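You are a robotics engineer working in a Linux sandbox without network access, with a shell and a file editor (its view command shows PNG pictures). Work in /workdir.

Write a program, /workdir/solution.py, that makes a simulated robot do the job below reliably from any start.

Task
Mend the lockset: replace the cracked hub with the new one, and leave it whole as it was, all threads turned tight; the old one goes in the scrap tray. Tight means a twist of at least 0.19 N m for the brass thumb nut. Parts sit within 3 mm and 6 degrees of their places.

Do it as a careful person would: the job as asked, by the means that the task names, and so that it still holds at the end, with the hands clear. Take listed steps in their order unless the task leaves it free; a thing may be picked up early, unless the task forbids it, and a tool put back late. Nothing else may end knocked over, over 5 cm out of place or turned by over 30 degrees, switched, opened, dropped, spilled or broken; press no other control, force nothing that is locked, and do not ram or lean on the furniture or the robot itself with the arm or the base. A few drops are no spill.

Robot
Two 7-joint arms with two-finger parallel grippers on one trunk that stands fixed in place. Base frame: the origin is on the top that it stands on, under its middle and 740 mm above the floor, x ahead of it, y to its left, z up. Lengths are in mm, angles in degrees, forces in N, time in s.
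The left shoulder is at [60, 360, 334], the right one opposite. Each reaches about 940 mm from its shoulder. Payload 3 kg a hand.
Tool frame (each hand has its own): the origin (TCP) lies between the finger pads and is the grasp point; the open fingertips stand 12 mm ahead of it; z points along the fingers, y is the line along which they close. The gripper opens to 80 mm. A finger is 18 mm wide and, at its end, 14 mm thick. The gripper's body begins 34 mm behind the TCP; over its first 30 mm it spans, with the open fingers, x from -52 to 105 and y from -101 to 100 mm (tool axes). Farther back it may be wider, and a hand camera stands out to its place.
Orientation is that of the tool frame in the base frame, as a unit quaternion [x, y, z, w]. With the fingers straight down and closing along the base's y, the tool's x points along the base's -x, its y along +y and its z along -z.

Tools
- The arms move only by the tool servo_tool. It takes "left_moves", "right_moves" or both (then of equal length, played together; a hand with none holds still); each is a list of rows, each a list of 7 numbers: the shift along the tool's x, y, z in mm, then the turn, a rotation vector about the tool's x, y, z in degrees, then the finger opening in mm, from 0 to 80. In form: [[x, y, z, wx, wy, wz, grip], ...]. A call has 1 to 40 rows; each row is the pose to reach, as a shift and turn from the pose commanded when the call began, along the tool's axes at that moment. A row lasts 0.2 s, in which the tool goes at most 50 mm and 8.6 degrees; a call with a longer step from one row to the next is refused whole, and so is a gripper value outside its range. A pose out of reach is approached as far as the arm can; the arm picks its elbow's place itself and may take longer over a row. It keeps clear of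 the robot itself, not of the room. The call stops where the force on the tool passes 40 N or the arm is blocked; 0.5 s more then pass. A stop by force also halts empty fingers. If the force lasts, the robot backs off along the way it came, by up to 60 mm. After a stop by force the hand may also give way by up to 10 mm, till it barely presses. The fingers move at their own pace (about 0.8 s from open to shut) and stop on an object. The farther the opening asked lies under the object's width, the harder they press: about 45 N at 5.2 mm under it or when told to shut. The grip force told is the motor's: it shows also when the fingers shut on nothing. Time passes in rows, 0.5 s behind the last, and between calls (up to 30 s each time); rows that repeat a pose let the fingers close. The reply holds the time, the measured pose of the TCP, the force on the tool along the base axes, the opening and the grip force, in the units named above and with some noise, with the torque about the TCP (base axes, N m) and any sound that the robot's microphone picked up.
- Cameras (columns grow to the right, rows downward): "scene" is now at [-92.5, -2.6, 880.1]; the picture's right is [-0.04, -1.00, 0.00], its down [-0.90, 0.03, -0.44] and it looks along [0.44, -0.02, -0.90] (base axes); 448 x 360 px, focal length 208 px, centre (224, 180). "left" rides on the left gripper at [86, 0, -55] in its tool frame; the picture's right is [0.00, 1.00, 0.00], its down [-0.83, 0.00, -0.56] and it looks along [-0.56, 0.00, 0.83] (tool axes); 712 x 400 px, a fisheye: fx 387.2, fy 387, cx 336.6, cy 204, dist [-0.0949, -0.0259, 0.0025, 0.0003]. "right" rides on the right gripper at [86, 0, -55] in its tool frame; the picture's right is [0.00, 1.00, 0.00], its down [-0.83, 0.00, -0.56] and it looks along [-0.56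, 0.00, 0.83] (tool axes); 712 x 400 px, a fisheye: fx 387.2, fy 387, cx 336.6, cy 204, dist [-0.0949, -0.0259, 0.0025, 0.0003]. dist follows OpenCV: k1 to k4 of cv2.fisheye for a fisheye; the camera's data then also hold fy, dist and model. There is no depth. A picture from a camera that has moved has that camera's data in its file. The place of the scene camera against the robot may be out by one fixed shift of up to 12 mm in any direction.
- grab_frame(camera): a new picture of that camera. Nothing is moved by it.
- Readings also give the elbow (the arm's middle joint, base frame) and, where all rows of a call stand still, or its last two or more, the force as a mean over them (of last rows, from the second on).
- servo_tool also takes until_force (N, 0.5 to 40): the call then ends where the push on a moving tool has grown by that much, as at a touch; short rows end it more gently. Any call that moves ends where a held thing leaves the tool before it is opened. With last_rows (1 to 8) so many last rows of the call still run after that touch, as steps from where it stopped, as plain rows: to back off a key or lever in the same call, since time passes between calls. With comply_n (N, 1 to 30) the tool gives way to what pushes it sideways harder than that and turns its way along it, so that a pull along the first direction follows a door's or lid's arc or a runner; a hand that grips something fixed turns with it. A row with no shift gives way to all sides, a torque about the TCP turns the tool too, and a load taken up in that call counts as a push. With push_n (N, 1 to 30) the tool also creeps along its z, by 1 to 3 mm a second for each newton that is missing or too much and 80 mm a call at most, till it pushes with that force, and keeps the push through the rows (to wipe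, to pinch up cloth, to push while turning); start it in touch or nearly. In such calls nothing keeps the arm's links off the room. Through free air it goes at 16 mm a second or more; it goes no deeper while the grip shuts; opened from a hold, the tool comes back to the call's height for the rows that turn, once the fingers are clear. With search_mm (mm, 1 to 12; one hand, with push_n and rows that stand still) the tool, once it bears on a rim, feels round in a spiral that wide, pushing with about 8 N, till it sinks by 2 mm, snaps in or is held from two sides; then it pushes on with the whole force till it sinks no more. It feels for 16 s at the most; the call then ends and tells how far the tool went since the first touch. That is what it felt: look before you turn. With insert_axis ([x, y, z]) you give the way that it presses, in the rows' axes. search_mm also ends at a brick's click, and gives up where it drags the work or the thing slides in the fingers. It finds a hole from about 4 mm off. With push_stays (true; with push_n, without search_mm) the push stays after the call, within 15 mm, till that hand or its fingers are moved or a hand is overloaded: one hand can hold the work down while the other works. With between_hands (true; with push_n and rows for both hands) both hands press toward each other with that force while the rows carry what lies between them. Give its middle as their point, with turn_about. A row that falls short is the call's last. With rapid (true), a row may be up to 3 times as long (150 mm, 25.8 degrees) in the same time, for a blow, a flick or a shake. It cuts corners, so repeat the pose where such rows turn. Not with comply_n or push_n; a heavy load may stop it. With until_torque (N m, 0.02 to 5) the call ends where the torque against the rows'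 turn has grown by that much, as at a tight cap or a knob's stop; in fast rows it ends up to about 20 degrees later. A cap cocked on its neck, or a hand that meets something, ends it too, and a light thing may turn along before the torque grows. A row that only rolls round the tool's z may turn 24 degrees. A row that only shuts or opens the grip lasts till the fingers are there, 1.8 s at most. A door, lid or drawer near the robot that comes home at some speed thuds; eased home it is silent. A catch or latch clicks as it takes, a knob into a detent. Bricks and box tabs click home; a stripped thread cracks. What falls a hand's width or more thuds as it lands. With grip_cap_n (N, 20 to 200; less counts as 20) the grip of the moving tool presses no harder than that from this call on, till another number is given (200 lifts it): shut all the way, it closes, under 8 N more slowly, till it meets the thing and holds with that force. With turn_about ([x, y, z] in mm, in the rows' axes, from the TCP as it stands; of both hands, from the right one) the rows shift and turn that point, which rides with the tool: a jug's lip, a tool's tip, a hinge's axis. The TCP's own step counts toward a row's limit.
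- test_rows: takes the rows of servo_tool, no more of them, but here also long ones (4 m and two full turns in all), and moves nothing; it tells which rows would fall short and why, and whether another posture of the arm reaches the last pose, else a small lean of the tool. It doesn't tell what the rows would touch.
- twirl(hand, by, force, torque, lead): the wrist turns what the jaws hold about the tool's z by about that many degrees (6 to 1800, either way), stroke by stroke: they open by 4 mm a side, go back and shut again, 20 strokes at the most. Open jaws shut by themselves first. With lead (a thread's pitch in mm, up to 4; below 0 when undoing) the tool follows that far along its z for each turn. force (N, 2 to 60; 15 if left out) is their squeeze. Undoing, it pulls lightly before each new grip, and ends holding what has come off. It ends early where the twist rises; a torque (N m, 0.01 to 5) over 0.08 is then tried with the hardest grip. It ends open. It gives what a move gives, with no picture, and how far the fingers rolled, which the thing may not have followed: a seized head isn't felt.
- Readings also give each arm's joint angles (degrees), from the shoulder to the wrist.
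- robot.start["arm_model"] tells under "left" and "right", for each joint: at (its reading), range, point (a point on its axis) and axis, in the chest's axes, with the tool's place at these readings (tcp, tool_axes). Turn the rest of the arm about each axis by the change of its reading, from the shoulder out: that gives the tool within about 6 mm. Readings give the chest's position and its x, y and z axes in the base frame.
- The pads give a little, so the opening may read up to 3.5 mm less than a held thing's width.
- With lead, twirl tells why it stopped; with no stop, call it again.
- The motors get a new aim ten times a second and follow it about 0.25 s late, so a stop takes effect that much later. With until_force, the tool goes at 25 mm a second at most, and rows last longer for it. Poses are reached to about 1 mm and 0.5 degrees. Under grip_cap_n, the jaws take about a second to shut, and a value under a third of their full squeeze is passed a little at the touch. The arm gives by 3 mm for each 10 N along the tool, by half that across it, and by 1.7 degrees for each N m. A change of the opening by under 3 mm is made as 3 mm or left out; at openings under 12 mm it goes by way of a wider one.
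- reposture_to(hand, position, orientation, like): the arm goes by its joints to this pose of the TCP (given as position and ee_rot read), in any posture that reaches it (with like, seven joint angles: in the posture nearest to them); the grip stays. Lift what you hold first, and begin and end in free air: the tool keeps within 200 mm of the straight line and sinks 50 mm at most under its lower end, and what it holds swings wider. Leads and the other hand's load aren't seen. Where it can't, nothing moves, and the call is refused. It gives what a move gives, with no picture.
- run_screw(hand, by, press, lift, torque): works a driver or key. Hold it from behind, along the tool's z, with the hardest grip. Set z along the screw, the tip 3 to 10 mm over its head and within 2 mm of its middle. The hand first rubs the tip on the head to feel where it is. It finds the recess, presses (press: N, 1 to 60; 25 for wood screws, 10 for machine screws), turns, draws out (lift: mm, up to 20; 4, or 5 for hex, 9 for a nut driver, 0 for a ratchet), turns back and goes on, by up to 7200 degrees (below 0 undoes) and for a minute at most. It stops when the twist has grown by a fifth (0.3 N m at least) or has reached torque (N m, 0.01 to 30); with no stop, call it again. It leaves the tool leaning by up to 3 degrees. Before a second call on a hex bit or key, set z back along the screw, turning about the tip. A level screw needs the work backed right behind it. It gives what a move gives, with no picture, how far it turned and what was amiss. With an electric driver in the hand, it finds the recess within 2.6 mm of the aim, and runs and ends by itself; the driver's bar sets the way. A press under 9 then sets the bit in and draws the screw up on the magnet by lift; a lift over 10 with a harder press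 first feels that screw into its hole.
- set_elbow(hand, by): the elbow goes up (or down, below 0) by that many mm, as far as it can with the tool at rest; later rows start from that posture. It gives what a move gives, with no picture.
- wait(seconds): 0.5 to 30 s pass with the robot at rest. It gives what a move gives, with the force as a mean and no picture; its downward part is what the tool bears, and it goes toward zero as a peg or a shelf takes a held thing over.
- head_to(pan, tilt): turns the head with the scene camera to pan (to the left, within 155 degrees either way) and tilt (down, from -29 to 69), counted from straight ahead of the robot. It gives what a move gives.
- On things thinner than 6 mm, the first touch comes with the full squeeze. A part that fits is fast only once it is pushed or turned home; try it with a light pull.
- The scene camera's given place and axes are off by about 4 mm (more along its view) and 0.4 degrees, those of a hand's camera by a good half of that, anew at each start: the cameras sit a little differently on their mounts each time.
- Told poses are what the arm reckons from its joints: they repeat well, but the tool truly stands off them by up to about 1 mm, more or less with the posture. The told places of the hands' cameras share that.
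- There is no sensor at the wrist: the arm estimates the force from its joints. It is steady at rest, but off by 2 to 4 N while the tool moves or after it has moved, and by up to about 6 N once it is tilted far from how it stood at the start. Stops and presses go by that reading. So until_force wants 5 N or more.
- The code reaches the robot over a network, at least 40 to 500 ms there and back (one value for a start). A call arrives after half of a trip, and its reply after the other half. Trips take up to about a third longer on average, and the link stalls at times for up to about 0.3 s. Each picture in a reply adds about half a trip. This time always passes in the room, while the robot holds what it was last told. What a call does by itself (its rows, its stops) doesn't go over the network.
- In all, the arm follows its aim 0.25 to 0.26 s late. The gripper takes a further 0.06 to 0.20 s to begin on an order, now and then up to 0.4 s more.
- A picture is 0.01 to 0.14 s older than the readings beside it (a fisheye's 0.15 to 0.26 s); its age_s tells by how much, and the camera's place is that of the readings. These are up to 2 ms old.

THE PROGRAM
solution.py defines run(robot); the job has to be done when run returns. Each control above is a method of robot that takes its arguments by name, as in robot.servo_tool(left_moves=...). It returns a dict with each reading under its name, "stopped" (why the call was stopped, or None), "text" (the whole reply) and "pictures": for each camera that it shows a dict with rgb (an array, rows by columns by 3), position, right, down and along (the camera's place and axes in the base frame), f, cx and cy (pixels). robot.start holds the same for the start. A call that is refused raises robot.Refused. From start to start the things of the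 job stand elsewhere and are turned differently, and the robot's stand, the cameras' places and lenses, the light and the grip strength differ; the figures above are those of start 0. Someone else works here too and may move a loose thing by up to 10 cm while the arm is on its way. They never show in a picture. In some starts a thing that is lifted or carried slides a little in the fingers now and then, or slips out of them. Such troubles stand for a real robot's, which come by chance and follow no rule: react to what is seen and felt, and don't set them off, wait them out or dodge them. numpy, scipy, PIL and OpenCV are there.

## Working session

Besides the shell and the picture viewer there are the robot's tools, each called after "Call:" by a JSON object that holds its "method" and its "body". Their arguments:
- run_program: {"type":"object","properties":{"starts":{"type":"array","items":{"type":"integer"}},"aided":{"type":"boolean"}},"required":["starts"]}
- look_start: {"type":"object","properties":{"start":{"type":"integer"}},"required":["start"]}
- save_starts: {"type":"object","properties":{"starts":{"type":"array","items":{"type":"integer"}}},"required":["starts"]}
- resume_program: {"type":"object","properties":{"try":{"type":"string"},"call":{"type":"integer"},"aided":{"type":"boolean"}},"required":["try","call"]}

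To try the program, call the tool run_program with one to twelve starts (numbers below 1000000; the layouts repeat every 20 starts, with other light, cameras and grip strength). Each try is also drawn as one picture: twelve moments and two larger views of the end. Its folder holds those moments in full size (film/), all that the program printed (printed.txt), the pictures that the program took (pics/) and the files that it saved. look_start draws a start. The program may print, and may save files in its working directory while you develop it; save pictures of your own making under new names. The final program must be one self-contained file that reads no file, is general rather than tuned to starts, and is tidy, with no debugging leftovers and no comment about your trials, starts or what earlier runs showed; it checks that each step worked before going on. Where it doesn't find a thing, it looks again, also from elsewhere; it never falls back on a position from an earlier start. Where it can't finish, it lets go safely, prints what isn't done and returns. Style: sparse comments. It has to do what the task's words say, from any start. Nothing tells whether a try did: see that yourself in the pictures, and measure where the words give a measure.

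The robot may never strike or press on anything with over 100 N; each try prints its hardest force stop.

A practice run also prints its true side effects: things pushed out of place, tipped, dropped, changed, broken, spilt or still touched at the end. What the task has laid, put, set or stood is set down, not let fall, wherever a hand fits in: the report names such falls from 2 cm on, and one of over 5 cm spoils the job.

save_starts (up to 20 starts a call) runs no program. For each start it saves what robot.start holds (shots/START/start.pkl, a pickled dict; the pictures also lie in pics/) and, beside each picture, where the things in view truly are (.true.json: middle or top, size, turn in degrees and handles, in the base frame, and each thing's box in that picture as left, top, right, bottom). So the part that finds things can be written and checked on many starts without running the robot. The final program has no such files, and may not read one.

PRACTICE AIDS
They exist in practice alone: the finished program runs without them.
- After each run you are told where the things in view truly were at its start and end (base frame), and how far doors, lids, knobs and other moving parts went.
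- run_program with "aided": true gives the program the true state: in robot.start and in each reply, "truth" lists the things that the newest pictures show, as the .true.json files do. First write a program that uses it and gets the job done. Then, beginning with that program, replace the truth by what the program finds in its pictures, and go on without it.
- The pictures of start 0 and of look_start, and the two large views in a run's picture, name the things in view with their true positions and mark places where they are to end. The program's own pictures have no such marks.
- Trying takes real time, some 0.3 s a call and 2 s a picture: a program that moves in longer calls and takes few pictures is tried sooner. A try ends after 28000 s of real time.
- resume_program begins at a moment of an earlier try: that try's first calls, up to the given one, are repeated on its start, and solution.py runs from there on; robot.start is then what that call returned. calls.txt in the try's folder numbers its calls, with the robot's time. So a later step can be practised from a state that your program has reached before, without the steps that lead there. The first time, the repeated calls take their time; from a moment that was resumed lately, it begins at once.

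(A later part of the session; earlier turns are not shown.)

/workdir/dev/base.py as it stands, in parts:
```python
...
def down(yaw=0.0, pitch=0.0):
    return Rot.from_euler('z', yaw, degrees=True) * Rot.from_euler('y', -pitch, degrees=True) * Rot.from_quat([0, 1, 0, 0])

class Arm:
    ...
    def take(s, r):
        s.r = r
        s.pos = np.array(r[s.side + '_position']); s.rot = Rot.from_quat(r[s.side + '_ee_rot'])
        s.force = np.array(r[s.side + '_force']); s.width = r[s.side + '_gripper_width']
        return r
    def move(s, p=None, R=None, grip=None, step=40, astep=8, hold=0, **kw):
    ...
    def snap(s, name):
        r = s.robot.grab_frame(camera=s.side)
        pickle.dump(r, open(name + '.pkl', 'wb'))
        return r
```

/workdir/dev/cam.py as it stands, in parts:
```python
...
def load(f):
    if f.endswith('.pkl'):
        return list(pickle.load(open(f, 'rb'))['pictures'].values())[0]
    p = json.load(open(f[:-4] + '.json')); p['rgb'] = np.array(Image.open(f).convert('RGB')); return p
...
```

View /workdir/v/a.png

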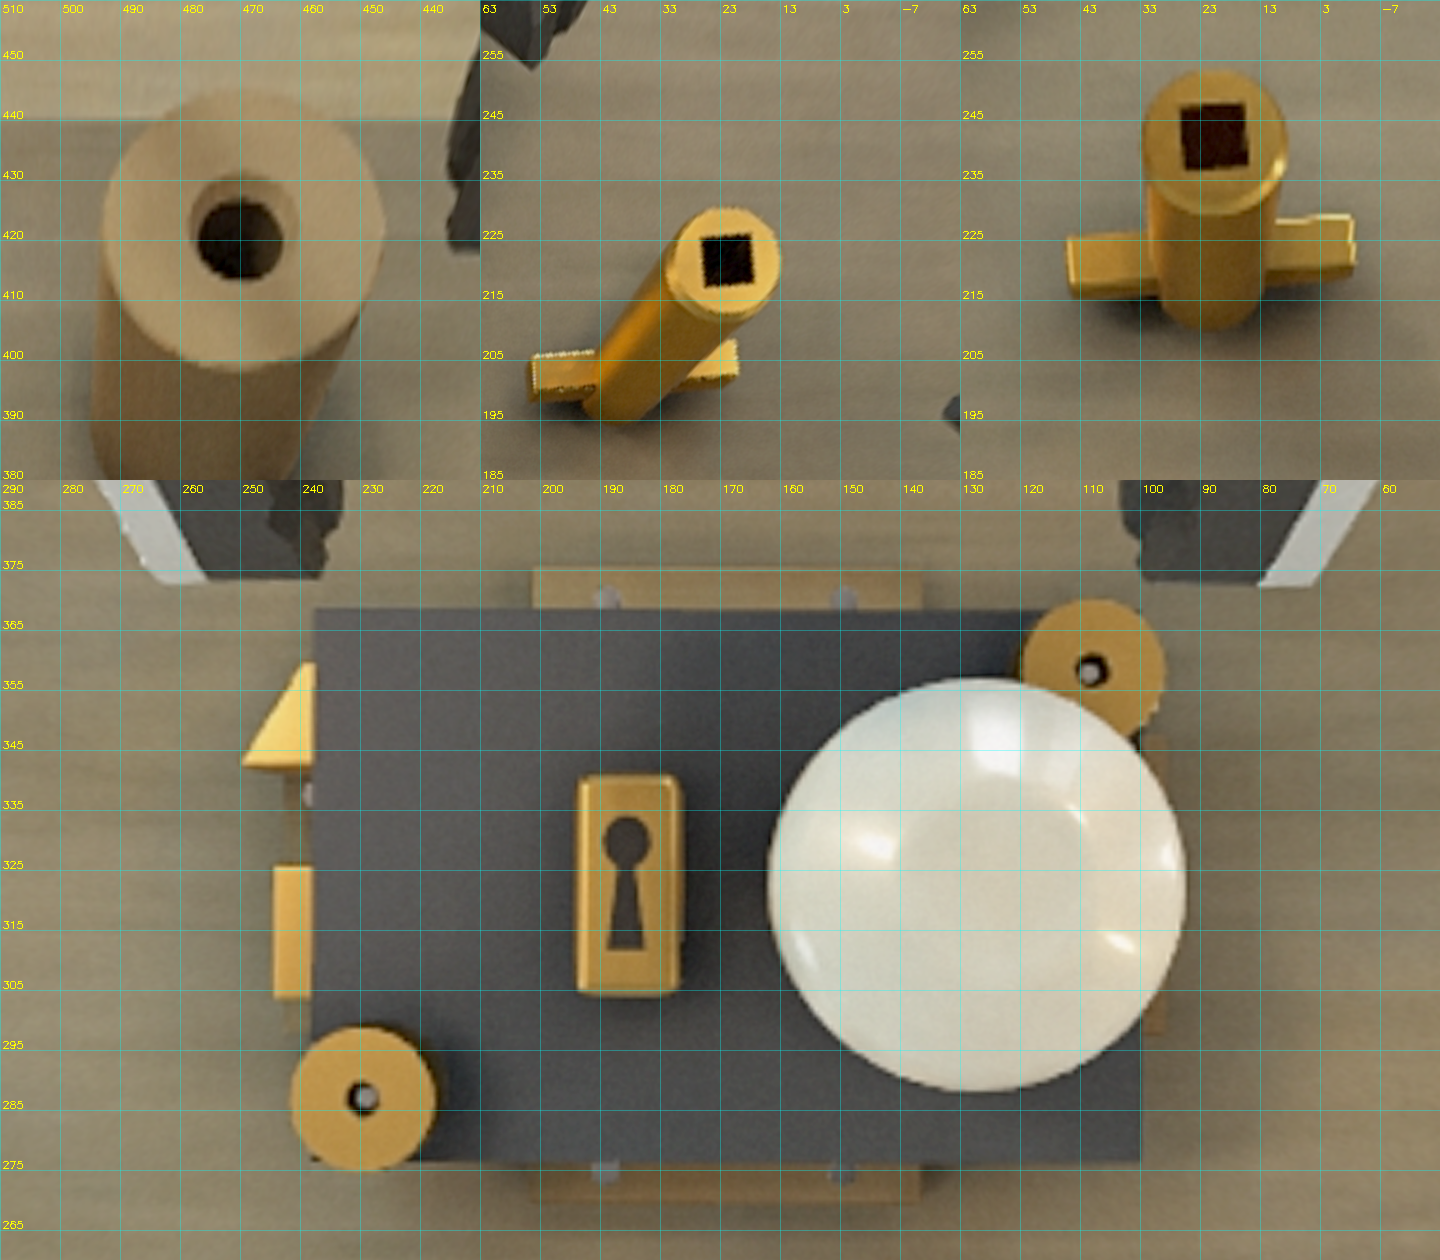

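```bash
cd /workdir; cat dev/base.py > solution.py; cat >> solution.py <<'E'

def run(robot):
    L = Arm(robot, 'left')
    L.move([330, 350, 200])
    for g in (80, 54, 40, 25, 12, 0):
        L.move([330, 350, 50], grip=g, hold=5); L.snap(f'g{g}')
        L.move([330, 350, 15], step=2, until_force=6)
        L.move([330, 350, 50])
    L.move([330, 350, 160], grip=80)
    L.move([325, 138, 160])
    L.move([325, 138, 92], step=15, hold=1); L.snap('k0')
    L.move(grip=0, grip_cap_n=40); L.snap('k1')
    r = L.move([325, 138, 110], step=3, hold=2); print(r['text'])
    L.move([325, 138, 160], step=10, hold=2); L.snap('k2')
    r = robot.grab_frame(camera='scene')
    L.move([425, 470, 160], hold=2); L.snap('k3')
    L.move([425, 470, 120], hold=2); L.snap('k4')
    r = L.move([425, 470, 70], step=2, until_force=8); print(r['text']); L.snap('k5')
    L.move(grip=80); L.snap('k6')
    L.move([425, 470, 160], hold=2); L.snap('k7')
    L.move([325, 138, 130], hold=2)
    L.move([335, 150, 100], hold=2); L.snap('r0')
E
```

```text
(no output)
```

Call:
{"method": "run_program", "body": {"starts": [0], "aided": true}}

```text
start 0: the program ran to its end; ended at 77 s after 48 calls; force stops 0; side effects: none; picture: runs/003_start0/film.png
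truly, at the start (base frame, mm): new hub middle [225.0, 23.0, 31.0], turned -175.0 degrees; lock cover middle [325.0, 170.0, 49.0], turned -90.0 degrees; knob rose middle [325.0, 138.0, 49.0], turned -90.0 degrees; porcelain door knob middle [325.0, 138.0, 64.0], turned -90.0 degrees; brass thumb nut middle [289.0, 231.0, 50.0], turned -90.0 degrees; brass thumb nut middle [361.0, 109.0, 50.0], turned -90.0 degrees; scrap tray top [405.0, -145.0, 16.0], turned -90.0 degrees; lock leaflet middle [605.0, 170.0, 133.0], turned -90.0 degrees; wax tin middle [890.0, 410.0, 175.0], turned 90.0 degrees; filler spreader middle [831.0, -357.0, 169.0], turned 95.0 degrees; paint brush middle [952.0, -32.0, 167.0], turned 170.0 degrees; wax pad middle [880.0, 570.0, 175.0]; mud pan middle [1000.0, -350.0, 190.0], turned 90.0 degrees; scrap tray middle [405.0, -145.0, 23.0], turned -90.0 degrees
truly, at the end (base frame, mm): new hub middle [225.0, 23.0, 31.0], turned -175.0 degrees; lock cover middle [325.0, 170.0, 49.0], turned -90.0 degrees; knob rose middle [325.0, 138.0, 49.0], turned -90.0 degrees; porcelain door knob middle [424.0, 470.0, 57.0], turned -90.0 degrees; brass thumb nut middle [289.0, 231.0, 50.0], turned -90.0 degrees; brass thumb nut middle [361.0, 109.0, 50.0], turned -90.0 degrees; cracked hub middle [325.0, 138.0, 35.0], turned -90.0 degrees; scrap tray top [405.0, -145.0, 16.0], turned -90.0 degrees; lock case middle [325.0, 179.0, 34.0], turned -90.0 degrees; lock work board middle [325.0, 170.0, 24.0], turned -90.0 degrees; lock leaflet middle [605.0, 170.0, 133.0], turned -90.0 degrees; scrap tray middle [405.0, -145.0, 23.0], turned -90.0 degrees; filler spreader middle [831.0, -357.0, 169.0], turned 95.0 degrees; paint brush middle [952.0, -32.0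, 167.0], turned 170.0 degrees; mud pan middle [1000.0, -350.0, 190.0], turned 90.0 degrees
ngles: [-36.5, -53.8, 92.5, 158.8, 77.7, 55.7, -10.8]
left_elbow: [-98.0, 141.0, 518.1]
right_position: [667.6, -144.4, 374.1]
right_ee_rot: [0.0, 1.0, 0.0, 0.0]
right_force: [1.3, -1.2, 0.7]
right_mean force: [1.32, -1.3, 0.73]
right_wrist_torque: [0.24, 0.01, -0.07]
right_gripper_width: 79.9
right_grip_force: 0.0
right_joint angles: [14.3, 15.9, 6.1, 91.4, -1.8, 72.9, 20.7]
right_elbow: [218.0, -311.0, 616.1]
left joints allow a turn about the tool's z of: [230.0, -80.0]
chest position: [-0.2, -0.0, 334.1]
chest axes: [[1.0, 0.0, 0.0], [0.0, 1.0, 0.0], [0.0, 0.0, 1.0]]
head pan, tilt: [-2.2, 64.1]
MOVE left [325. 138. 160.] 0 {} -> [325.3 137.8 159.6] [ 0.8  2.1 -2. ] 52.9 36.5 None t 58.8 []
MOVE left [425. 470. 160.] 0 {} -> [425.3 469.7 160.4] [ 0.8  1.2 -0.5] 52.9 36.5 None t 62.2 []
MOVE left [425. 470. 120.] 0 {} -> [425.7 469.7 120.5] [ 1.   1.1 -1.6] 52.9 36.7 None t 64.0 []
MOVE left [425. 470.  70.] 0 {'until_force': 8} -> [425.7 470.   84. ] [ 0.4  0.7 -0.9] 52.9 36.6 stopped in row 21 (left hand): the force on the tool changed by as much as was asked; the commanded pose now lies on the row's line, as far along as the tool got t 69.3 []
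time_s: 69.3
left_position: [425.7, 470.0, 84.0]
left_ee_rot: [0.0, 1.0, -0.002, 0.002]
left_force: [0.4, 0.7, -0.9]
left_wrist_torque: [-0.17, 0.16, 0.08]
left_gripper_width: 52.9
left_grip_force: 36.6
left_joint angles: [-111.8, -30.9, 107.5, 153.6, 64.0, 33.2, -61.3]
left_elbow: [201.0, 219.2, 593.0]
right_position: [667.6, -144.5, 374.1]
right_ee_rot: [0.0, 1.0, 0.0, 0.0]
right_force: [1.2, -0.5, 0.8]
right_wrist_torque: [0.17, 0.01, -0.08]
right_gripper_width: 79.9
right_grip_force: 0.0
right_joint angles: [14.3, 15.9, 6.1, 91.4, -1.8, 72.9, 20.7]
right_elbow: [218.0, -311.0, 616.1]
left joints allow a turn about the tool's z of: [180.0, -180.0]
chest position: [-0.2, -0.0, 334.1]
chest axes: [[1.0, 0.0, 0.0], [0.0, 1.0, 0.0], [0.0, 0.0, 1.0]]
head pan, tilt: [-2.2, 64.1]
stopped in row 21 (left hand): the force on the tool changed by as much as was asked; the commanded pose now lies on the row's line, as far along as the tool got
MOVE left [425.7 470.   84. ] 80 {} -> [425.7 470.   84. ] [0.5 0.9 0.7] 79.9 0.0 None t 70.7 []
MOVE left [425. 470. 160.] 80 {} -> [425.2 469.  160.5] [ 0.2  0.  -0.1] 79.9 0.1 None t 72.4 []
MOVE left [325. 138. 130.] 80 {} -> [325.1 137.7 129.3] [0.2 1.2 0.1] 79.9 0.0 None t 75.6 []
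MOVE left [335. 150. 100.] 80 {} -> [334.5 149.8  99.3] [0.3 1.1 0.1] 79.9 0.0 None t 76.9 []
```

```bash
cd /workdir; grep MOVE runs/003_start0/printed.txt | cut -c1-150 | head -24;  python3 -c "
import sys; sys.path.insert(0,'dev')
from cam import *
d='runs/003_start0/'
g=lambda n: load(d+n+'.pkl')['rgb'][::-1,::-1]
Image.fromarray(np.vstack([np.hstack([g('g25'),g('g0')]),np.hstack([g('k1'),g('k2')]),np.hstack([g('k4'),g('r0')])])).save('v/c.png')
"
```

```text
MOVE left [330. 350. 200.] 80.0 {} -> [330.  349.9 200.2] [1.3 0.9 0.2] 79.9 0.0 None t 2.9 []
MOVE left [330. 350.  50.] 80 {} -> [330.1 349.5  50.1] [ 0.6  0.2 -0.4] 79.9 0.0 None t 5.4 []
MOVE left [330. 350.  15.] 80 {'until_force': 6} -> [329.6 350.1  24.4] [1.3 1.7 0.1] 79.9 0.1 stopped in row 15 (left hand): the force on the tool ch
MOVE left [330. 350.  50.] 80 {} -> [330.4 349.5  49.9] [-0.5 -0.4  0. ] 79.9 0.0 None t 10.4 []
MOVE left [330. 350.  50.] 54 {} -> [330.3 349.5  49.8] [-0.6 -0.5  0.4] 54.0 0.1 None t 12.7 []
MOVE left [330. 350.  15.] 54 {'until_force': 6} -> [330.  349.4  24.3] [0.7 3.  2. ] 54.0 0.1 stopped in row 16 (left hand): the force on the tool ch
MOVE left [330. 350.  50.] 54 {} -> [330.6 350.1  49.8] [ 0.5  1.  -1. ] 54.0 0.1 None t 17.7 []
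MOVE left [330. 350.  50.] 40 {} -> [330.5 350.1  49.6] [ 0.5  0.8 -1.1] 40.0 0.0 None t 19.8 []
MOVE left [330. 350.  15.] 40 {'until_force': 6} -> [330.2 350.1  24.2] [-0.2  0.3  2.2] 40.0 0.1 stopped in row 16 (left hand): the force on the tool
MOVE left [330. 350.  50.] 40 {} -> [330.4 349.7  49.8] [ 0.6  1.7 -1.2] 40.0 0.1 None t 24.8 []
MOVE left [330. 350.  50.] 25 {} -> [330.5 349.8  49.6] [ 0.8  1.8 -1. ] 25.2 0.1 None t 26.9 []
MOVE left [330. 350.  15.] 25 {'until_force': 6} -> [329.7 350.4  24.1] [1.3 1.6 0.7] 25.2 0.0 stopped in row 16 (left hand): the force on the tool ch
MOVE left [330. 350.  50.] 25 {} -> [330.8 349.6  50. ] [ 0.5  1.8 -0.2] 25.2 0.1 None t 32.0 []
MOVE left [330. 350.  50.] 12 {} -> [330.8 349.5  50.2] [ 0.5  1.7 -0.6] 11.8 0.1 None t 34.3 []
MOVE left [330. 350.  15.] 12 {'until_force': 6} -> [330.4 349.9  24.2] [0.9 1.5 0.8] 11.8 0.3 stopped in row 16 (left hand): the force on the tool ch
MOVE left [330. 350.  50.] 12 {} -> [330.3 349.7  50.2] [0.8 3.1 0. ] 11.8 0.0 None t 39.3 []
MOVE left [330. 350.  50.] 0 {} -> [330.2 349.5  50.2] [0.9 2.8 0. ] 0.0 34.6 None t 41.4 []
MOVE left [330. 350.  15.] 0 {'until_force': 6} -> [329.8 349.8  24.3] [1.7 0.4 1.2] 0.0 35.3 stopped in row 16 (left hand): the force on the tool cha
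MOVE left [330. 350.  50.] 0 {} -> [330.1 349.9  49.7] [ 0.7  0.7 -1.4] 0.0 34.8 None t 46.5 []
MOVE left [330. 350. 160.] 80 {} -> [330.4 350.1 159.8] [ 1.3  1.4 -0.5] 79.5 0.1 None t 47.8 []
MOVE left [325. 138. 160.] 80 {} -> [325.8 138.  159. ] [-0.2  1.5  0.4] 79.5 0.0 None t 49.8 []
MOVE left [325. 138.  92.] 80 {} -> [325.8 137.7  91.1] [0.5 1.9 0.5] 79.5 0.1 None t 51.7 []
MOVE left [325. 138.  92.] 0 {'grip_cap_n': 40} -> [325.8 137.7  91.2] [0.4 1.8 0.8] 52.9 36.4 None t 53.7 []
MOVE left [325. 138. 110.] 0 {} -> [325.6 137.6 109.2] [ 0.8  1.1 -1.3] 52.9 35.9 None t 56.5 []
```

View /workdir/v/c.png

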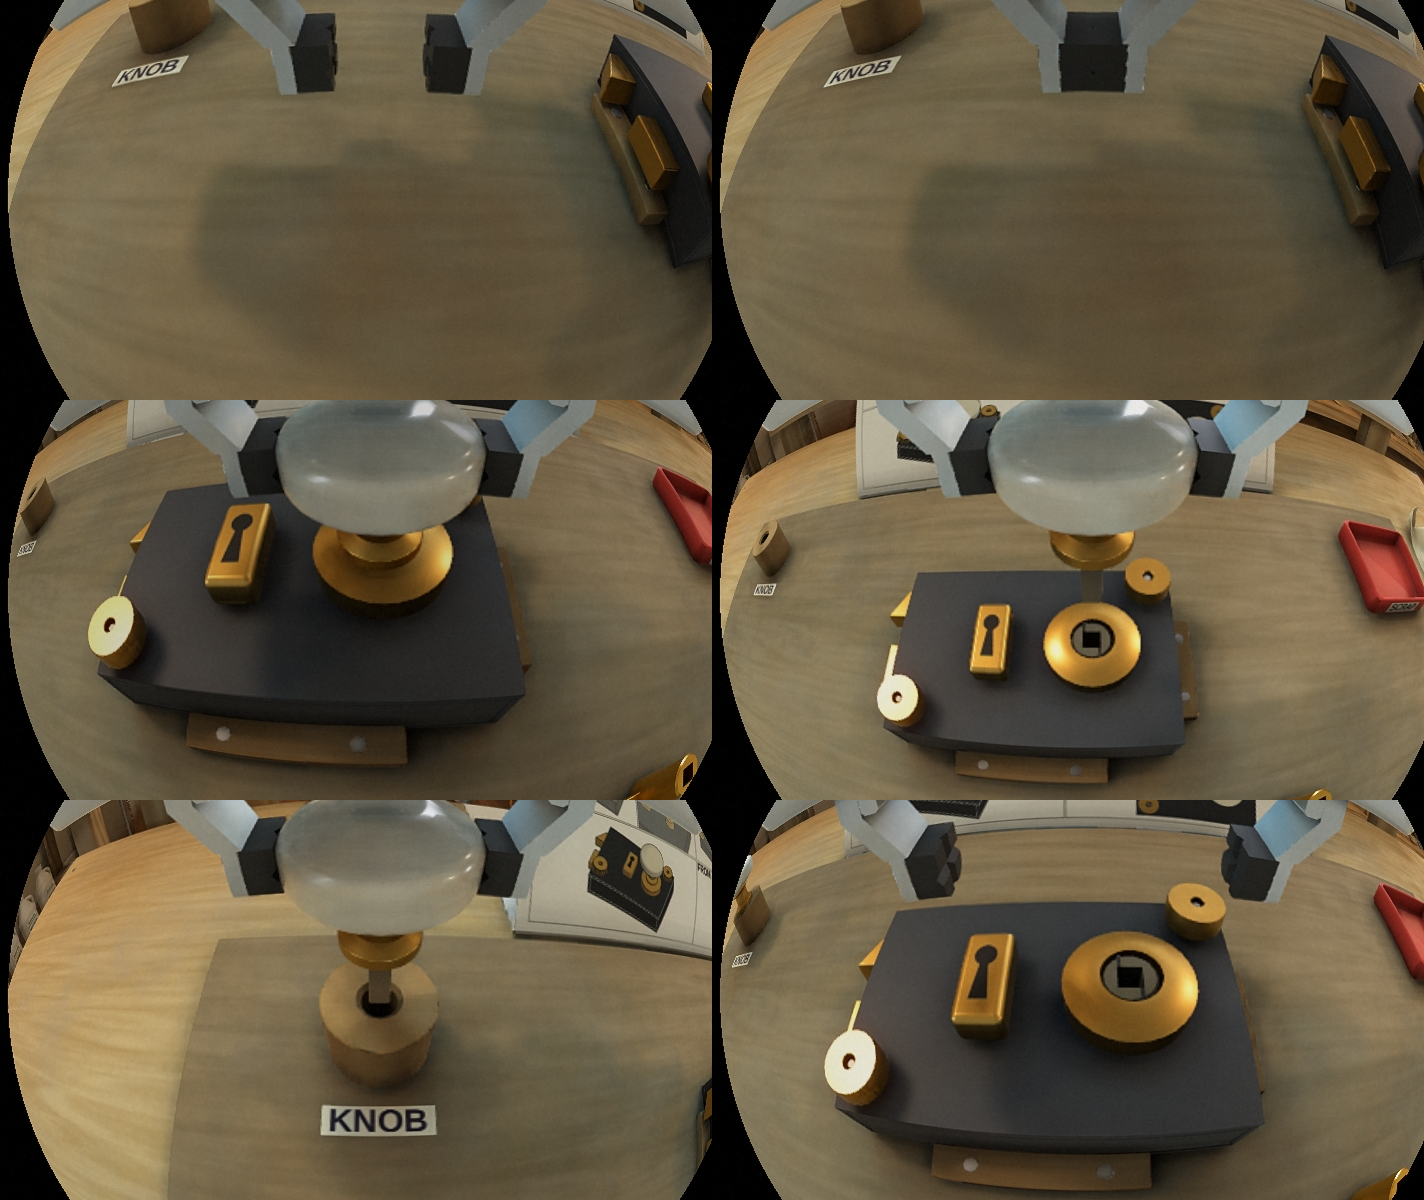

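View /workdir/runs/003_start0/film.png

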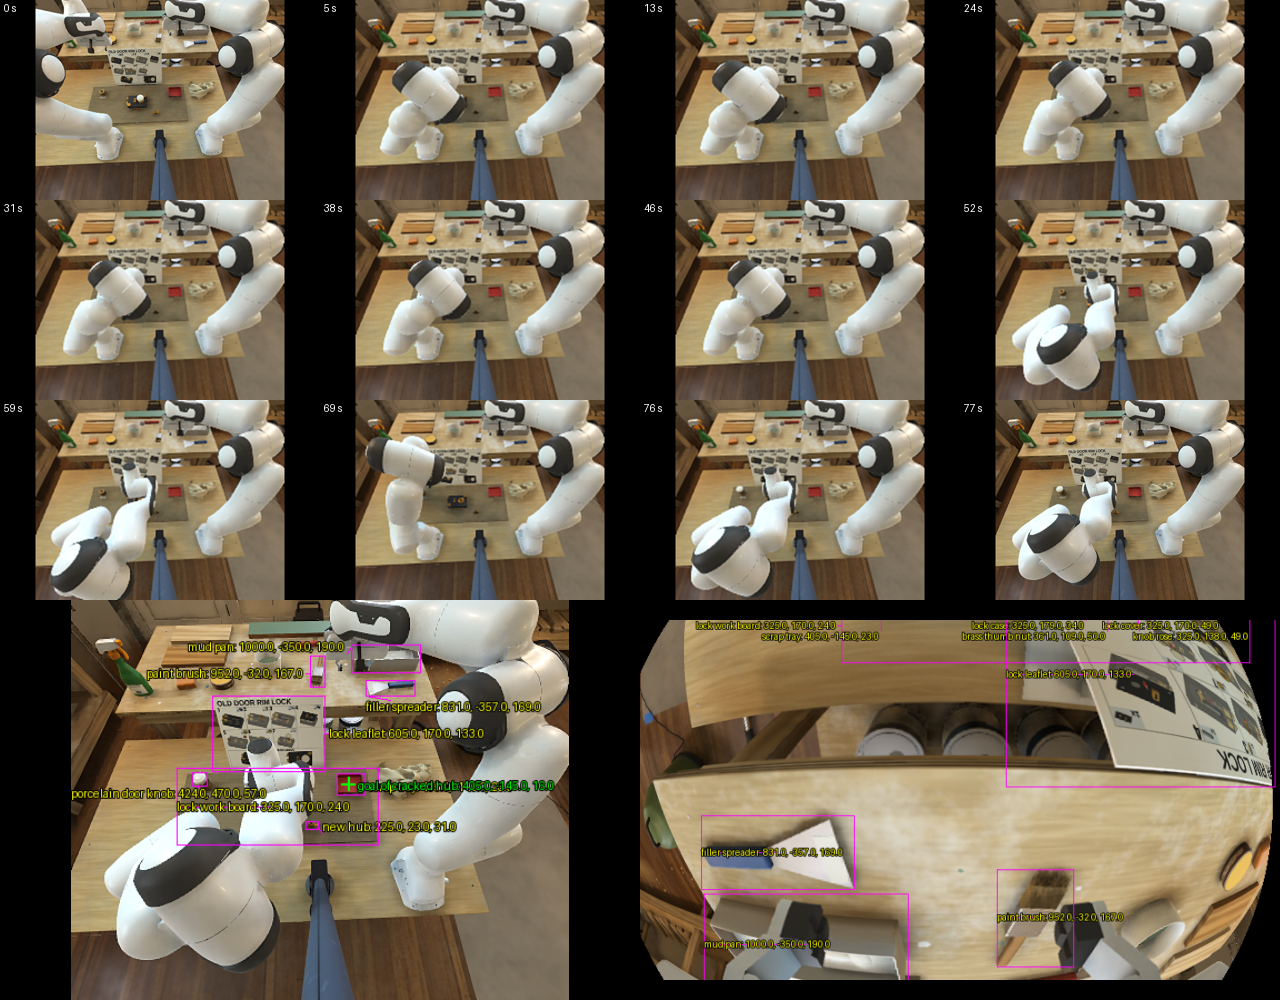

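```bash
cd /workdir; cat >> dev/base.py <<'E'
    def fine(s, p, R=None, n=4):
        p = np.array(p, float); R = s.R if R is None else R
        s.move(p, R, hold=1)
        for k in range(n):
            e = p - s.pos; w = (R * s.rot.inv())
            print('   err', np.round(e, 2), np.round(w.as_rotvec(degrees=True), 2))
            if np.abs(e).max() < 0.2: break
            s.move(s.p + e, s.R, hold=1)
    def say(s, r):
        s.take(r)
        print('\n'.join(l for l in r['text'].split('\n') if not l.startswith(('left' if s.side == 'right' else 'right', 'chest', 'head'))))
        print({k: v for k, v in r.items() if not k.startswith(('left', 'right', 'chest', 'head', 'text', 'truth', 'pictures'))})
        s.p, s.R = s.pos.copy(), s.rot
def show(r, *names):
    for t in r.get('truth', []):
        if any(n in t['name'] for n in names): print('   TRUTH', t)
E
cat dev/base.py > solution.py; cat >> solution.py <<'E'

def run(robot):
    L = Arm(robot, 'left'); A = Arm(robot, 'right')
    L.move([400, 300, 300]); L.move([500, 480, 330])
    A.move([400, -50, 330])
    A.move([325, 138, 120])
    A.fine([325, 138, 80], down(0)); A.snap('a0')
    A.move([325, 138, 57], step=10); A.move(grip=0, grip_cap_n=30); A.snap('a1')
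    A.move([325, 138, 100], step=8, hold=1); show(A.snap('a2'), 'rose', 'hub')
    A.move([445, 60, 100]); A.move([445, 60, 36]); A.move([445, 60, 20], step=2, until_force=6)
    A.move(grip=70); A.move([445, 60, 80], hold=1); show(A.snap('a3'), 'rose')
    A.move([361, 109, 90], grip=40)
    A.fine([361, 109, 70], down(0)); A.snap('n0')
    A.move([361, 109, 58], step=5)
    A.say(robot.twirl(hand='right', by=-360, force=30, lead=-1.0)); show(A.snap('n1'), 'nut')
    A.say(robot.twirl(hand='right', by=-360, force=30, lead=-1.0)); show(A.snap('n2'), 'nut')
E
```

```text
(no output)
```

Call:
{"method": "resume_program", "body": {"try": "003_start0", "call": 47, "aided": true}}

```text
start 0: the program ran to its end; ended at 195 s after 33 calls; force stops 0; side effects: none; picture: runs/004_start0/film.png
truly, at the start (base frame, mm): new hub middle [225.0, 23.0, 31.0], turned -175.0 degrees; lock cover middle [325.0, 170.0, 49.0], turned -90.0 degrees; knob rose middle [325.0, 138.0, 49.0], turned -90.0 degrees; porcelain door knob middle [325.0, 138.0, 64.0], turned -90.0 degrees; brass thumb nut middle [289.0, 231.0, 50.0], turned -90.0 degrees; brass thumb nut middle [361.0, 109.0, 50.0], turned -90.0 degrees; scrap tray top [405.0, -145.0, 16.0], turned -90.0 degrees; lock leaflet middle [605.0, 170.0, 133.0], turned -90.0 degrees; wax tin middle [890.0, 410.0, 175.0], turned 90.0 degrees; filler spreader middle [831.0, -357.0, 169.0], turned 95.0 degrees; paint brush middle [952.0, -32.0, 167.0], turned 170.0 degrees; wax pad middle [880.0, 570.0, 175.0]; mud pan middle [1000.0, -350.0, 190.0], turned 90.0 degrees; scrap tray middle [405.0, -145.0, 23.0], turned -90.0 degrees
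truly, at the end (base frame, mm): new hub middle [227.0, 32.0, 31.0], turned -175.0 degrees; lock cover middle [327.0, 178.0, 49.0], turned -91.0 degrees; knob rose middle [328.0, 147.0, 49.0], turned -143.0 degrees; porcelain door knob middle [425.0, 479.0, 57.0], turned -90.0 degrees; brass thumb nut middle [292.0, 240.0, 50.0], turned -91.0 degrees; brass thumb nut middle [363.0, 117.0, 52.0], turned -85.0 degrees; cracked hub middle [327.0, 147.0, 35.0], turned -91.0 degrees; scrap tray top [407.0, -136.0, 16.0], turned -90.0 degrees; lock case middle [327.0, 187.0, 34.0], turned -91.0 degrees; lock work board middle [327.0, 179.0, 24.0], turned -90.0 degrees; lock leaflet middle [605.0, 170.0, 133.0], turned -90.0 degrees; scrap tray middle [407.0, -136.0, 23.0], turned -90.0 degrees; wax pad middle [880.0, 570.0, 175.0]; wax tin middle [890.0, 410.0, 175.0], turned 90.0 degrees; small spray bottle middle [840.0, 750.0, 272.0], turned 90.0 degrees
] [ 0.1 -0.9  0.1] 40.0 0.0 None t 109.9 []
MOVE right [361. 109.  70.] 40 {} -> [361.6 109.1  70. ] [ 0.3 -0.3  0.2] 40.0 0.1 None t 111.0 []
   err [-0.6 -0.1  0. ] [0.   0.   0.23]
MOVE right [360.4 108.9  70. ] 40 {} -> [360.3 109.1  69.8] [0.  0.  0.1] 40.0 0.0 None t 112.1 []
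   err [ 0.7 -0.1  0.2] [0.   0.   0.23]
MOVE right [361.1 108.8  70.2] 40 {} -> [361.6 109.3  70. ] [-0.3  0.1  0.8] 40.0 0.0 None t 113.2 []
   err [-0.6 -0.3  0. ] [0.   0.   0.23]
MOVE right [360.5 108.5  70.2] 40 {} -> [361.6 109.3  70.1] [-0.4  0.2  0.9] 40.0 0.0 None t 114.3 []
   err [-0.6 -0.3 -0.1] [0.   0.   0.23]
MOVE right [359.9 108.2  70.1] 40 {} -> [360.5 108.2  70. ] [-0.2 -0.4  0.9] 40.0 0.1 None t 115.4 []
MOVE right [361. 109.  58.] 40 {} -> [361.5 108.9  58. ] [0.4 0.6 0.4] 40.0 0.1 None t 117.0 []
time_s: 159.2
right_position: [363.2, 108.4, 68.0]
right_ee_rot: [0.867, 0.498, -0.007, 0.004]
right_force: [1.5, -0.2, 1.5]
right_wrist_torque: [0.12, -0.02, -0.1]
right_gripper_width: 79.5
right_grip_force: 0.2
right_joint angles: [5.0, 43.7, 51.2, 120.5, -52.4, 43.0, -148.7]
right_elbow: [308.9, -273.9, 527.0]
stopped: the force on the tool changed by as much as was asked; the commanded pose is now the measured one
fingers rolled: -339.0
strokes: 3
{'stopped': 'the force on the tool changed by as much as was asked; the commanded pose is now the measured one', 'time_s': 159.2, 'fingers rolled': -339.0, 'strokes': 3}
   TRUTH {'name': 'brass thumb nut', 'centre': [291.0, 241.0, 50.0], 'size': [25.0, 25.0, 14.0], 'yaw': -90.0, 'tilt': 0, 'foot_top_z': [43.0, 57.0]}
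   TRUTH {'name': 'brass thumb nut', 'centre': [364.0, 119.0, 51.0], 'size': [25.0, 25.0, 14.0], 'yaw': -85.0, 'tilt': 0, 'foot_top_z': [44.0, 58.0]}
time_s: 194.6
right_position: [362.9, 116.6, 68.9]
right_ee_rot: [0.864, 0.503, -0.003, 0.006]
right_force: [-2.3, 0.4, -0.1]
right_mean force: [-2.27, 0.39, -0.08]
right_wrist_torque: [-0.05, -0.33, -0.13]
right_gripper_width: 36.6
right_grip_force: 0.0
right_joint angles: [7.6, 43.0, 49.5, 119.4, -51.1, 42.6, -149.6]
right_elbow: [303.9, -263.8, 529.0]
fingers rolled: -360.0
strokes: 3
{'stopped': None, 'time_s': 194.6, 'fingers rolled': -360.0, 'strokes': 3}
   TRUTH {'name': 'brass thumb nut', 'centre': [292.0, 240.0, 50.0], 'size': [25.0, 25.0, 14.0], 'yaw': -91.0, 'tilt': 0, 'foot_top_z': [43.0, 57.0]}
   TRUTH {'name': 'brass thumb nut', 'centre': [363.0, 117.0, 52.0], 'size': [25.0, 25.0, 14.0], 'yaw': -85.0, 'tilt': 0, 'foot_top_z': [45.0, 59.0]}
```

```bash
cd /workdir; cut -c1-190 runs/004_start0/printed.txt | head -42;  python3 -c "
import sys; sys.path.insert(0,'dev')
from cam import *
d='runs/004_start0/'
g=lambda n: load(d+n+'.pkl')['rgb'][::-1,::-1]
Image.fromarray(np.vstack([np.hstack([g('a0'),g('a1')]),np.hstack([g('a2'),g('n0')]),np.hstack([g('n1'),g('n2')])])).save('v/c.png')
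"
```

```text
MOVE left [400. 300. 300.] 80.0 {} -> [400.3 299.8 300.2] [ 0.8  1.8 -1.2] 79.9 0.1 None t 79.1 []
MOVE left [500. 480. 330.] 80.0 {} -> [499.6 478.8 331.3] [ 0.4  1.4 -1.2] 79.9 0.0 None t 81.8 []
MOVE right [400. -50. 330.] 80.0 {} -> [399.4 -50.3 329.7] [ 1.5  1.1 -1. ] 79.9 0.1 None t 84.1 []
MOVE right [325. 138. 120.] 80.0 {} -> [325.1 137.2 119. ] [-0.1 -0.8  0.9] 79.9 0.0 None t 86.6 []
MOVE right [325. 138.  80.] 80.0 {} -> [325.  137.5  79.8] [ 1.5 -0.7  1. ] 79.9 0.0 None t 87.7 []
   err [0.  0.5 0.2] [0.   0.   0.11]
MOVE right [325.  138.5  80.2] 80.0 {} -> [325.1 138.6  80. ] [ 1.2 -0.5  0.4] 79.9 0.1 None t 88.8 []
   err [-0.1 -0.6  0. ] [0. 0. 0.]
MOVE right [324.9 137.9  80.2] 80.0 {} -> [324.9 137.5  79.8] [0.8 0.  0.7] 79.9 0.2 None t 89.9 []
   err [0.1 0.5 0.2] [0. 0. 0.]
MOVE right [325.  138.4  80.4] 80.0 {} -> [324.9 138.4  79.7] [ 0.8 -1.   0.2] 79.9 0.2 None t 91.0 []
   err [ 0.1 -0.4  0.3] [0. 0. 0.]
MOVE right [325.1 138.   80.7] 80.0 {} -> [325.  138.4  80.8] [ 1.6 -1.1  0.2] 79.9 0.0 None t 92.1 []
MOVE right [325. 138.  57.] 80.0 {} -> [326.2 138.9  68.1] [ -4.7 -10.   26.3] 79.2 0.1 None t 93.7 []
MOVE right [325. 138.  57.] 0 {'grip_cap_n': 30} -> [326.8 138.6  67.7] [-0.4 -6.7 26.1] 0.0 16.8 None t 97.8 []
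MOVE right [325. 138. 100.] 0 {} -> [325.5 137.7  99.7] [0.  0.2 0. ] 0.0 16.2 None t 100.2 []
   TRUTH {'name': 'new hub', 'centre': [225.0, 23.0, 31.0], 'size': [19.0, 48.0, 38.0], 'yaw': -175.0, 'tilt': 0, 'foot_top_z': [12.0, 50.0]}
   TRUTH {'name': 'knob rose', 'centre': [325.0, 140.0, 49.0], 'size': [46.0, 46.0, 12.0], 'yaw': -90.0, 'tilt': 0, 'foot_top_z': [43.0, 56.0]}
   TRUTH {'name': 'cracked hub', 'centre': [325.0, 139.0, 35.0], 'size': [19.0, 48.0, 38.0], 'yaw': -90.0, 'tilt': 2, 'foot_top_z': [16.0, 55.0]}
MOVE right [445.  60. 100.] 0 {} -> [446.   59.7  99.3] [-2.4 -0.5  0. ] 0.0 15.9 None t 102.0 []
MOVE right [445.  60.  36.] 0 {} -> [445.8  60.1  36.1] [-0.9 -0.2  1.8] 0.0 16.2 None t 103.1 []
MOVE right [445.  60.  20.] 0 {'until_force': 6} -> [444.8  59.8  24.4] [0.2 0.9 2.5] 0.0 16.1 stopped in row 8 (right hand): the force on the tool changed by as much as was asked; the comma
MOVE right [444.8  59.8  24.4] 70 {} -> [444.7  59.7  24.4] [-1.2  0.5  1.4] 69.9 0.0 None t 106.8 []
MOVE right [445.  60.  80.] 70 {} -> [445.2  60.1  79.6] [-0.5  0.8  0.4] 69.9 0.1 None t 108.1 []
   TRUTH {'name': 'knob rose', 'centre': [325.0, 140.0, 49.0], 'size': [46.0, 46.0, 12.0], 'yaw': -90.0, 'tilt': 0, 'foot_top_z': [43.0, 56.0]}
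MOVE right [361. 109.  90.] 40 {} -> [361.3 109.1  90.1] [ 0.1 -0.9  0.1] 40.0 0.0 None t 109.9 []
MOVE right [361. 109.  70.] 40 {} -> [361.6 109.1  70. ] [ 0.3 -0.3  0.2] 40.0 0.1 None t 111.0 []
   err [-0.6 -0.1  0. ] [0.   0.   0.23]
MOVE right [360.4 108.9  70. ] 40 {} -> [360.3 109.1  69.8] [0.  0.  0.1] 40.0 0.0 None t 112.1 []
   err [ 0.7 -0.1  0.2] [0.   0.   0.23]
MOVE right [361.1 108.8  70.2] 40 {} -> [361.6 109.3  70. ] [-0.3  0.1  0.8] 40.0 0.0 None t 113.2 []
   err [-0.6 -0.3  0. ] [0.   0.   0.23]
MOVE right [360.5 108.5  70.2] 40 {} -> [361.6 109.3  70.1] [-0.4  0.2  0.9] 40.0 0.0 None t 114.3 []
   err [-0.6 -0.3 -0.1] [0.   0.   0.23]
MOVE right [359.9 108.2  70.1] 40 {} -> [360.5 108.2  70. ] [-0.2 -0.4  0.9] 40.0 0.1 None t 115.4 []
MOVE right [361. 109.  58.] 40 {} -> [361.5 108.9  58. ] [0.4 0.6 0.4] 40.0 0.1 None t 117.0 []
time_s: 159.2
right_position: [363.2, 108.4, 68.0]
right_ee_rot: [0.867, 0.498, -0.007, 0.004]
right_force: [1.5, -0.2, 1.5]
right_wrist_torque: [0.12, -0.02, -0.1]
right_gripper_width: 79.5
```

View /workdir/v/c.png

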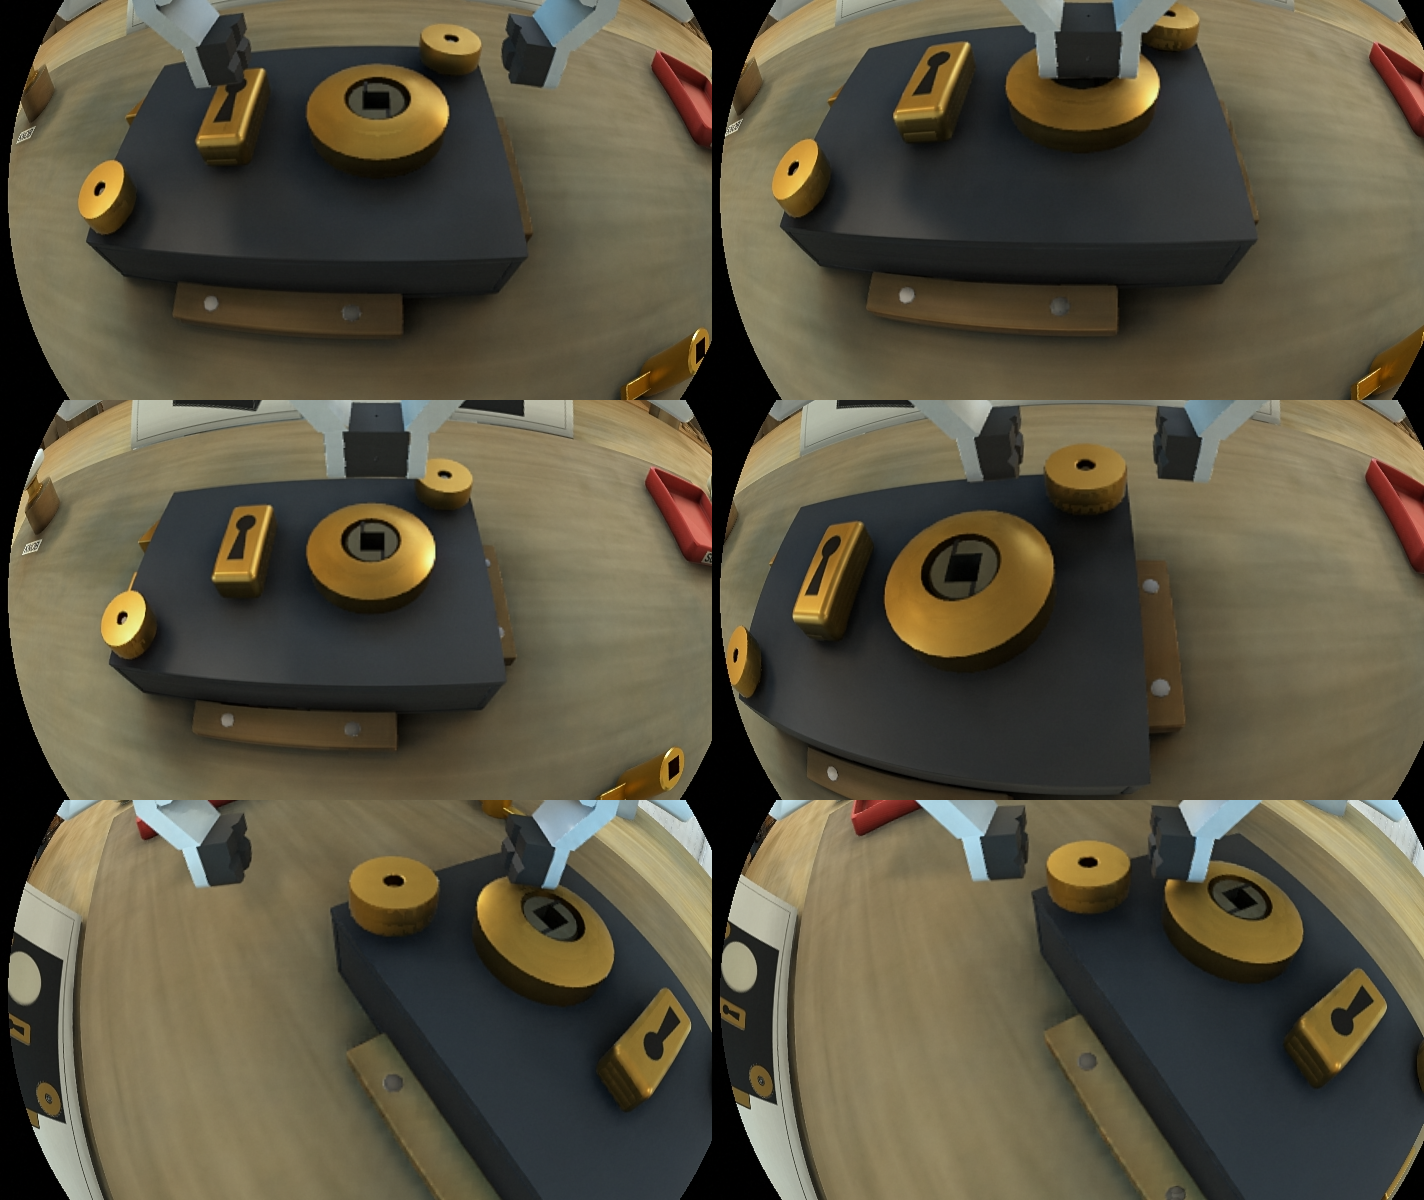

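```bash
cd /workdir; cat dev/base.py > solution.py; cat >> solution.py <<'E'

def run(robot):
    L = Arm(robot, 'left'); A = Arm(robot, 'right')
    L.move([400, 300, 300]); L.move([500, 480, 330])
    A.move([400, -50, 330])
    A.move([325, 138, 120], down(90), grip=58)
    A.move([325, 138, 80], hold=1); A.snap('a0')
    A.move([325, 138, 57], step=5, until_force=8); A.move(grip=0, grip_cap_n=30); A.snap('a1')
    A.move([325, 138, 100], step=8, hold=1); show(A.snap('a2'), 'rose', 'hub')
    A.move([445, 60, 100]); A.move([445, 60, 36]); A.move([445, 60, 20], step=2, until_force=6)
    A.move(grip=60); A.move([445, 60, 80], hold=1); show(A.snap('a3'), 'rose')
    for k, (x, y, px, py) in enumerate([(361, 109, 445, 130), (289, 231, 445, 190)]):
        A.move([x, y, 90], down(90), grip=36)
        A.move([x, y, 70], hold=1); A.snap(f'n{k}0')
        A.move([x, y, 58], step=5, until_force=8)
        for j in range(3):
            r = robot.twirl(hand='right', by=-1440, force=30, lead=-1.0); A.say(r); show(A.snap(f'n{k}{j+1}'), 'nut')
            if r['right_grip_force'] > 3: break
        A.grip = 0
        A.move(A.p + [0, 0, 30], step=5); show(A.snap(f'n{k}u'), 'nut')
        A.move([px, py, 90], down(90)); A.move([px, py, 36]); A.move([px, py, 20], step=2, until_force=6)
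        A.move(grip=40); A.move([px, py, 90], hold=1); show(A.snap(f'n{k}d'), 'nut')
E
```

```text
(no output)
```

Call:
{"method": "resume_program", "body": {"try": "003_start0", "call": 47, "aided": true}}

```text
start 0: the program crashed; ended at 293 s after 32 calls; force stops 1, the hardest at 84 N; side effects: rl case is still touched; rl nut1 is still touched; picture: runs/005_start0/film.png
truly, at the start (base frame, mm): new hub middle [225.0, 23.0, 31.0], turned -175.0 degrees; lock cover middle [325.0, 170.0, 49.0], turned -90.0 degrees; knob rose middle [325.0, 138.0, 49.0], turned -90.0 degrees; porcelain door knob middle [325.0, 138.0, 64.0], turned -90.0 degrees; brass thumb nut middle [289.0, 231.0, 50.0], turned -90.0 degrees; brass thumb nut middle [361.0, 109.0, 50.0], turned -90.0 degrees; scrap tray top [405.0, -145.0, 16.0], turned -90.0 degrees; lock leaflet middle [605.0, 170.0, 133.0], turned -90.0 degrees; wax tin middle [890.0, 410.0, 175.0], turned 90.0 degrees; filler spreader middle [831.0, -357.0, 169.0], turned 95.0 degrees; paint brush middle [952.0, -32.0, 167.0], turned 170.0 degrees; wax pad middle [880.0, 570.0, 175.0]; mud pan middle [1000.0, -350.0, 190.0], turned 90.0 degrees; scrap tray middle [405.0, -145.0, 23.0], turned -90.0 degrees
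truly, at the end (base frame, mm): new hub middle [225.0, 23.0, 31.0], turned -175.0 degrees; lock cover middle [325.0, 169.0, 49.0], turned -90.0 degrees; knob rose middle [445.0, 60.0, 18.0], turned -90.0 degrees; porcelain door knob middle [424.0, 470.0, 57.0], turned -90.0 degrees; brass thumb nut middle [289.0, 231.0, 50.0], turned -90.0 degrees; brass thumb nut middle [371.0, 112.0, 59.0], turned -64.0 degrees; cracked hub middle [324.0, 138.0, 35.0], turned -90.0 degrees; scrap tray top [405.0, -145.0, 16.0], turned -90.0 degrees; lock case middle [325.0, 178.0, 34.0], turned -90.0 degrees; lock work board middle [325.0, 170.0, 24.0], turned -90.0 degrees; lock leaflet middle [605.0, 170.0, 133.0], turned -90.0 degrees; scrap tray middle [405.0, -145.0, 23.0], turned -90.0 degrees; wax pad middle [880.0, 570.0, 175.0]; wax tin middle [890.0, 410.0, 175.0], turned 90.0 degrees
truly, parts that move: small spray bottle trigger turns from 0 (shut) to 20 (open) degrees: -0 at the start, -0 to -0 on the way, -0 at the end
ot: [0.571, 0.821, 0.004, -0.005]
right_force: [0.0, -0.5, -0.8]
right_wrist_torque: [0.1, -0.03, -0.06]
right_gripper_width: 23.7
right_grip_force: 26.1
right_joint angles: [1.4, 46.4, 54.7, 121.2, -57.6, 43.6, -196.2]
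right_elbow: [319.9, -286.0, 518.1]
fingers rolled: -360.0
strokes: 3
stopped: it has come off its thread and is still held
{'stopped': 'it has come off its thread and is still held', 'time_s': 287.3, 'fingers rolled': -360.0, 'strokes': 3}
   TRUTH {'name': 'brass thumb nut', 'centre': [289.0, 231.0, 50.0], 'size': [25.0, 25.0, 14.0], 'yaw': -90.0, 'tilt': 0, 'foot_top_z': [43.0, 57.0]}
   TRUTH {'name': 'brass thumb nut', 'centre': [360.0, 108.0, 60.0], 'size': [25.0, 25.0, 14.0], 'yaw': -84.0, 'tilt': 0, 'foot_top_z': [53.0, 67.0]}
MOVE right [360.9 108.1  97.8] 0 {} -> [360.7 108.   97.3] [-0.5 -1.6 -0.9] 23.7 26.3 None t 289.7 []
   TRUTH {'name': 'brass thumb nut', 'centre': [289.0, 231.0, 50.0], 'size': [25.0, 25.0, 14.0], 'yaw': -90.0, 'tilt': 0, 'foot_top_z': [43.0, 57.0]}
   TRUTH {'name': 'brass thumb nut', 'centre': [360.0, 108.0, 90.0], 'size': [25.0, 25.0, 14.0], 'yaw': -84.0, 'tilt': 0, 'foot_top_z': [83.0, 97.0]}
MOVE right [445. 130.  90.] 0 {} -> [371.6 111.   96.9] [-0.4 -1.9 -0.3] 23.7 25.7 None t 291.7 []
MOVE right [445. 130.  36.] 0 {} -> [371.5 111.8  67.1] [-1.   0.3  1.1] 23.7 26.3 stopped in row 2 (right hand): the force on the tool passed its limit at 84 N (the readings are from after the stop); the commanded pose is now the measured one t 292.9 []
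Traceback (most recent call last):
  File "solution.py", line 72, in run
    A.move([px, py, 90], down(90)); A.move([px, py, 36]); A.move([px, py, 20], step=2, until_force=6)
                                                          ~~~~~~^^^^^^^^^^^^^^^^^^^^^^^^^^^^^^^^^^^^^
  File "solution.py", line 24, in move
    r = s.take(s.robot.servo_tool(**{s.side + '_moves': [[float(v) for v in x] for x in rows]}, **kw))
               ~~~~~~~~~~~~~~~~~~^^^^^^^^^^^^^^^^^^^^^^^^^^^^^^^^^^^^^^^^^^^^^^^^^^^^^^^^^^^^^^^^^^^^
Refused: the rows must be a list of 1 to 40 entries
```

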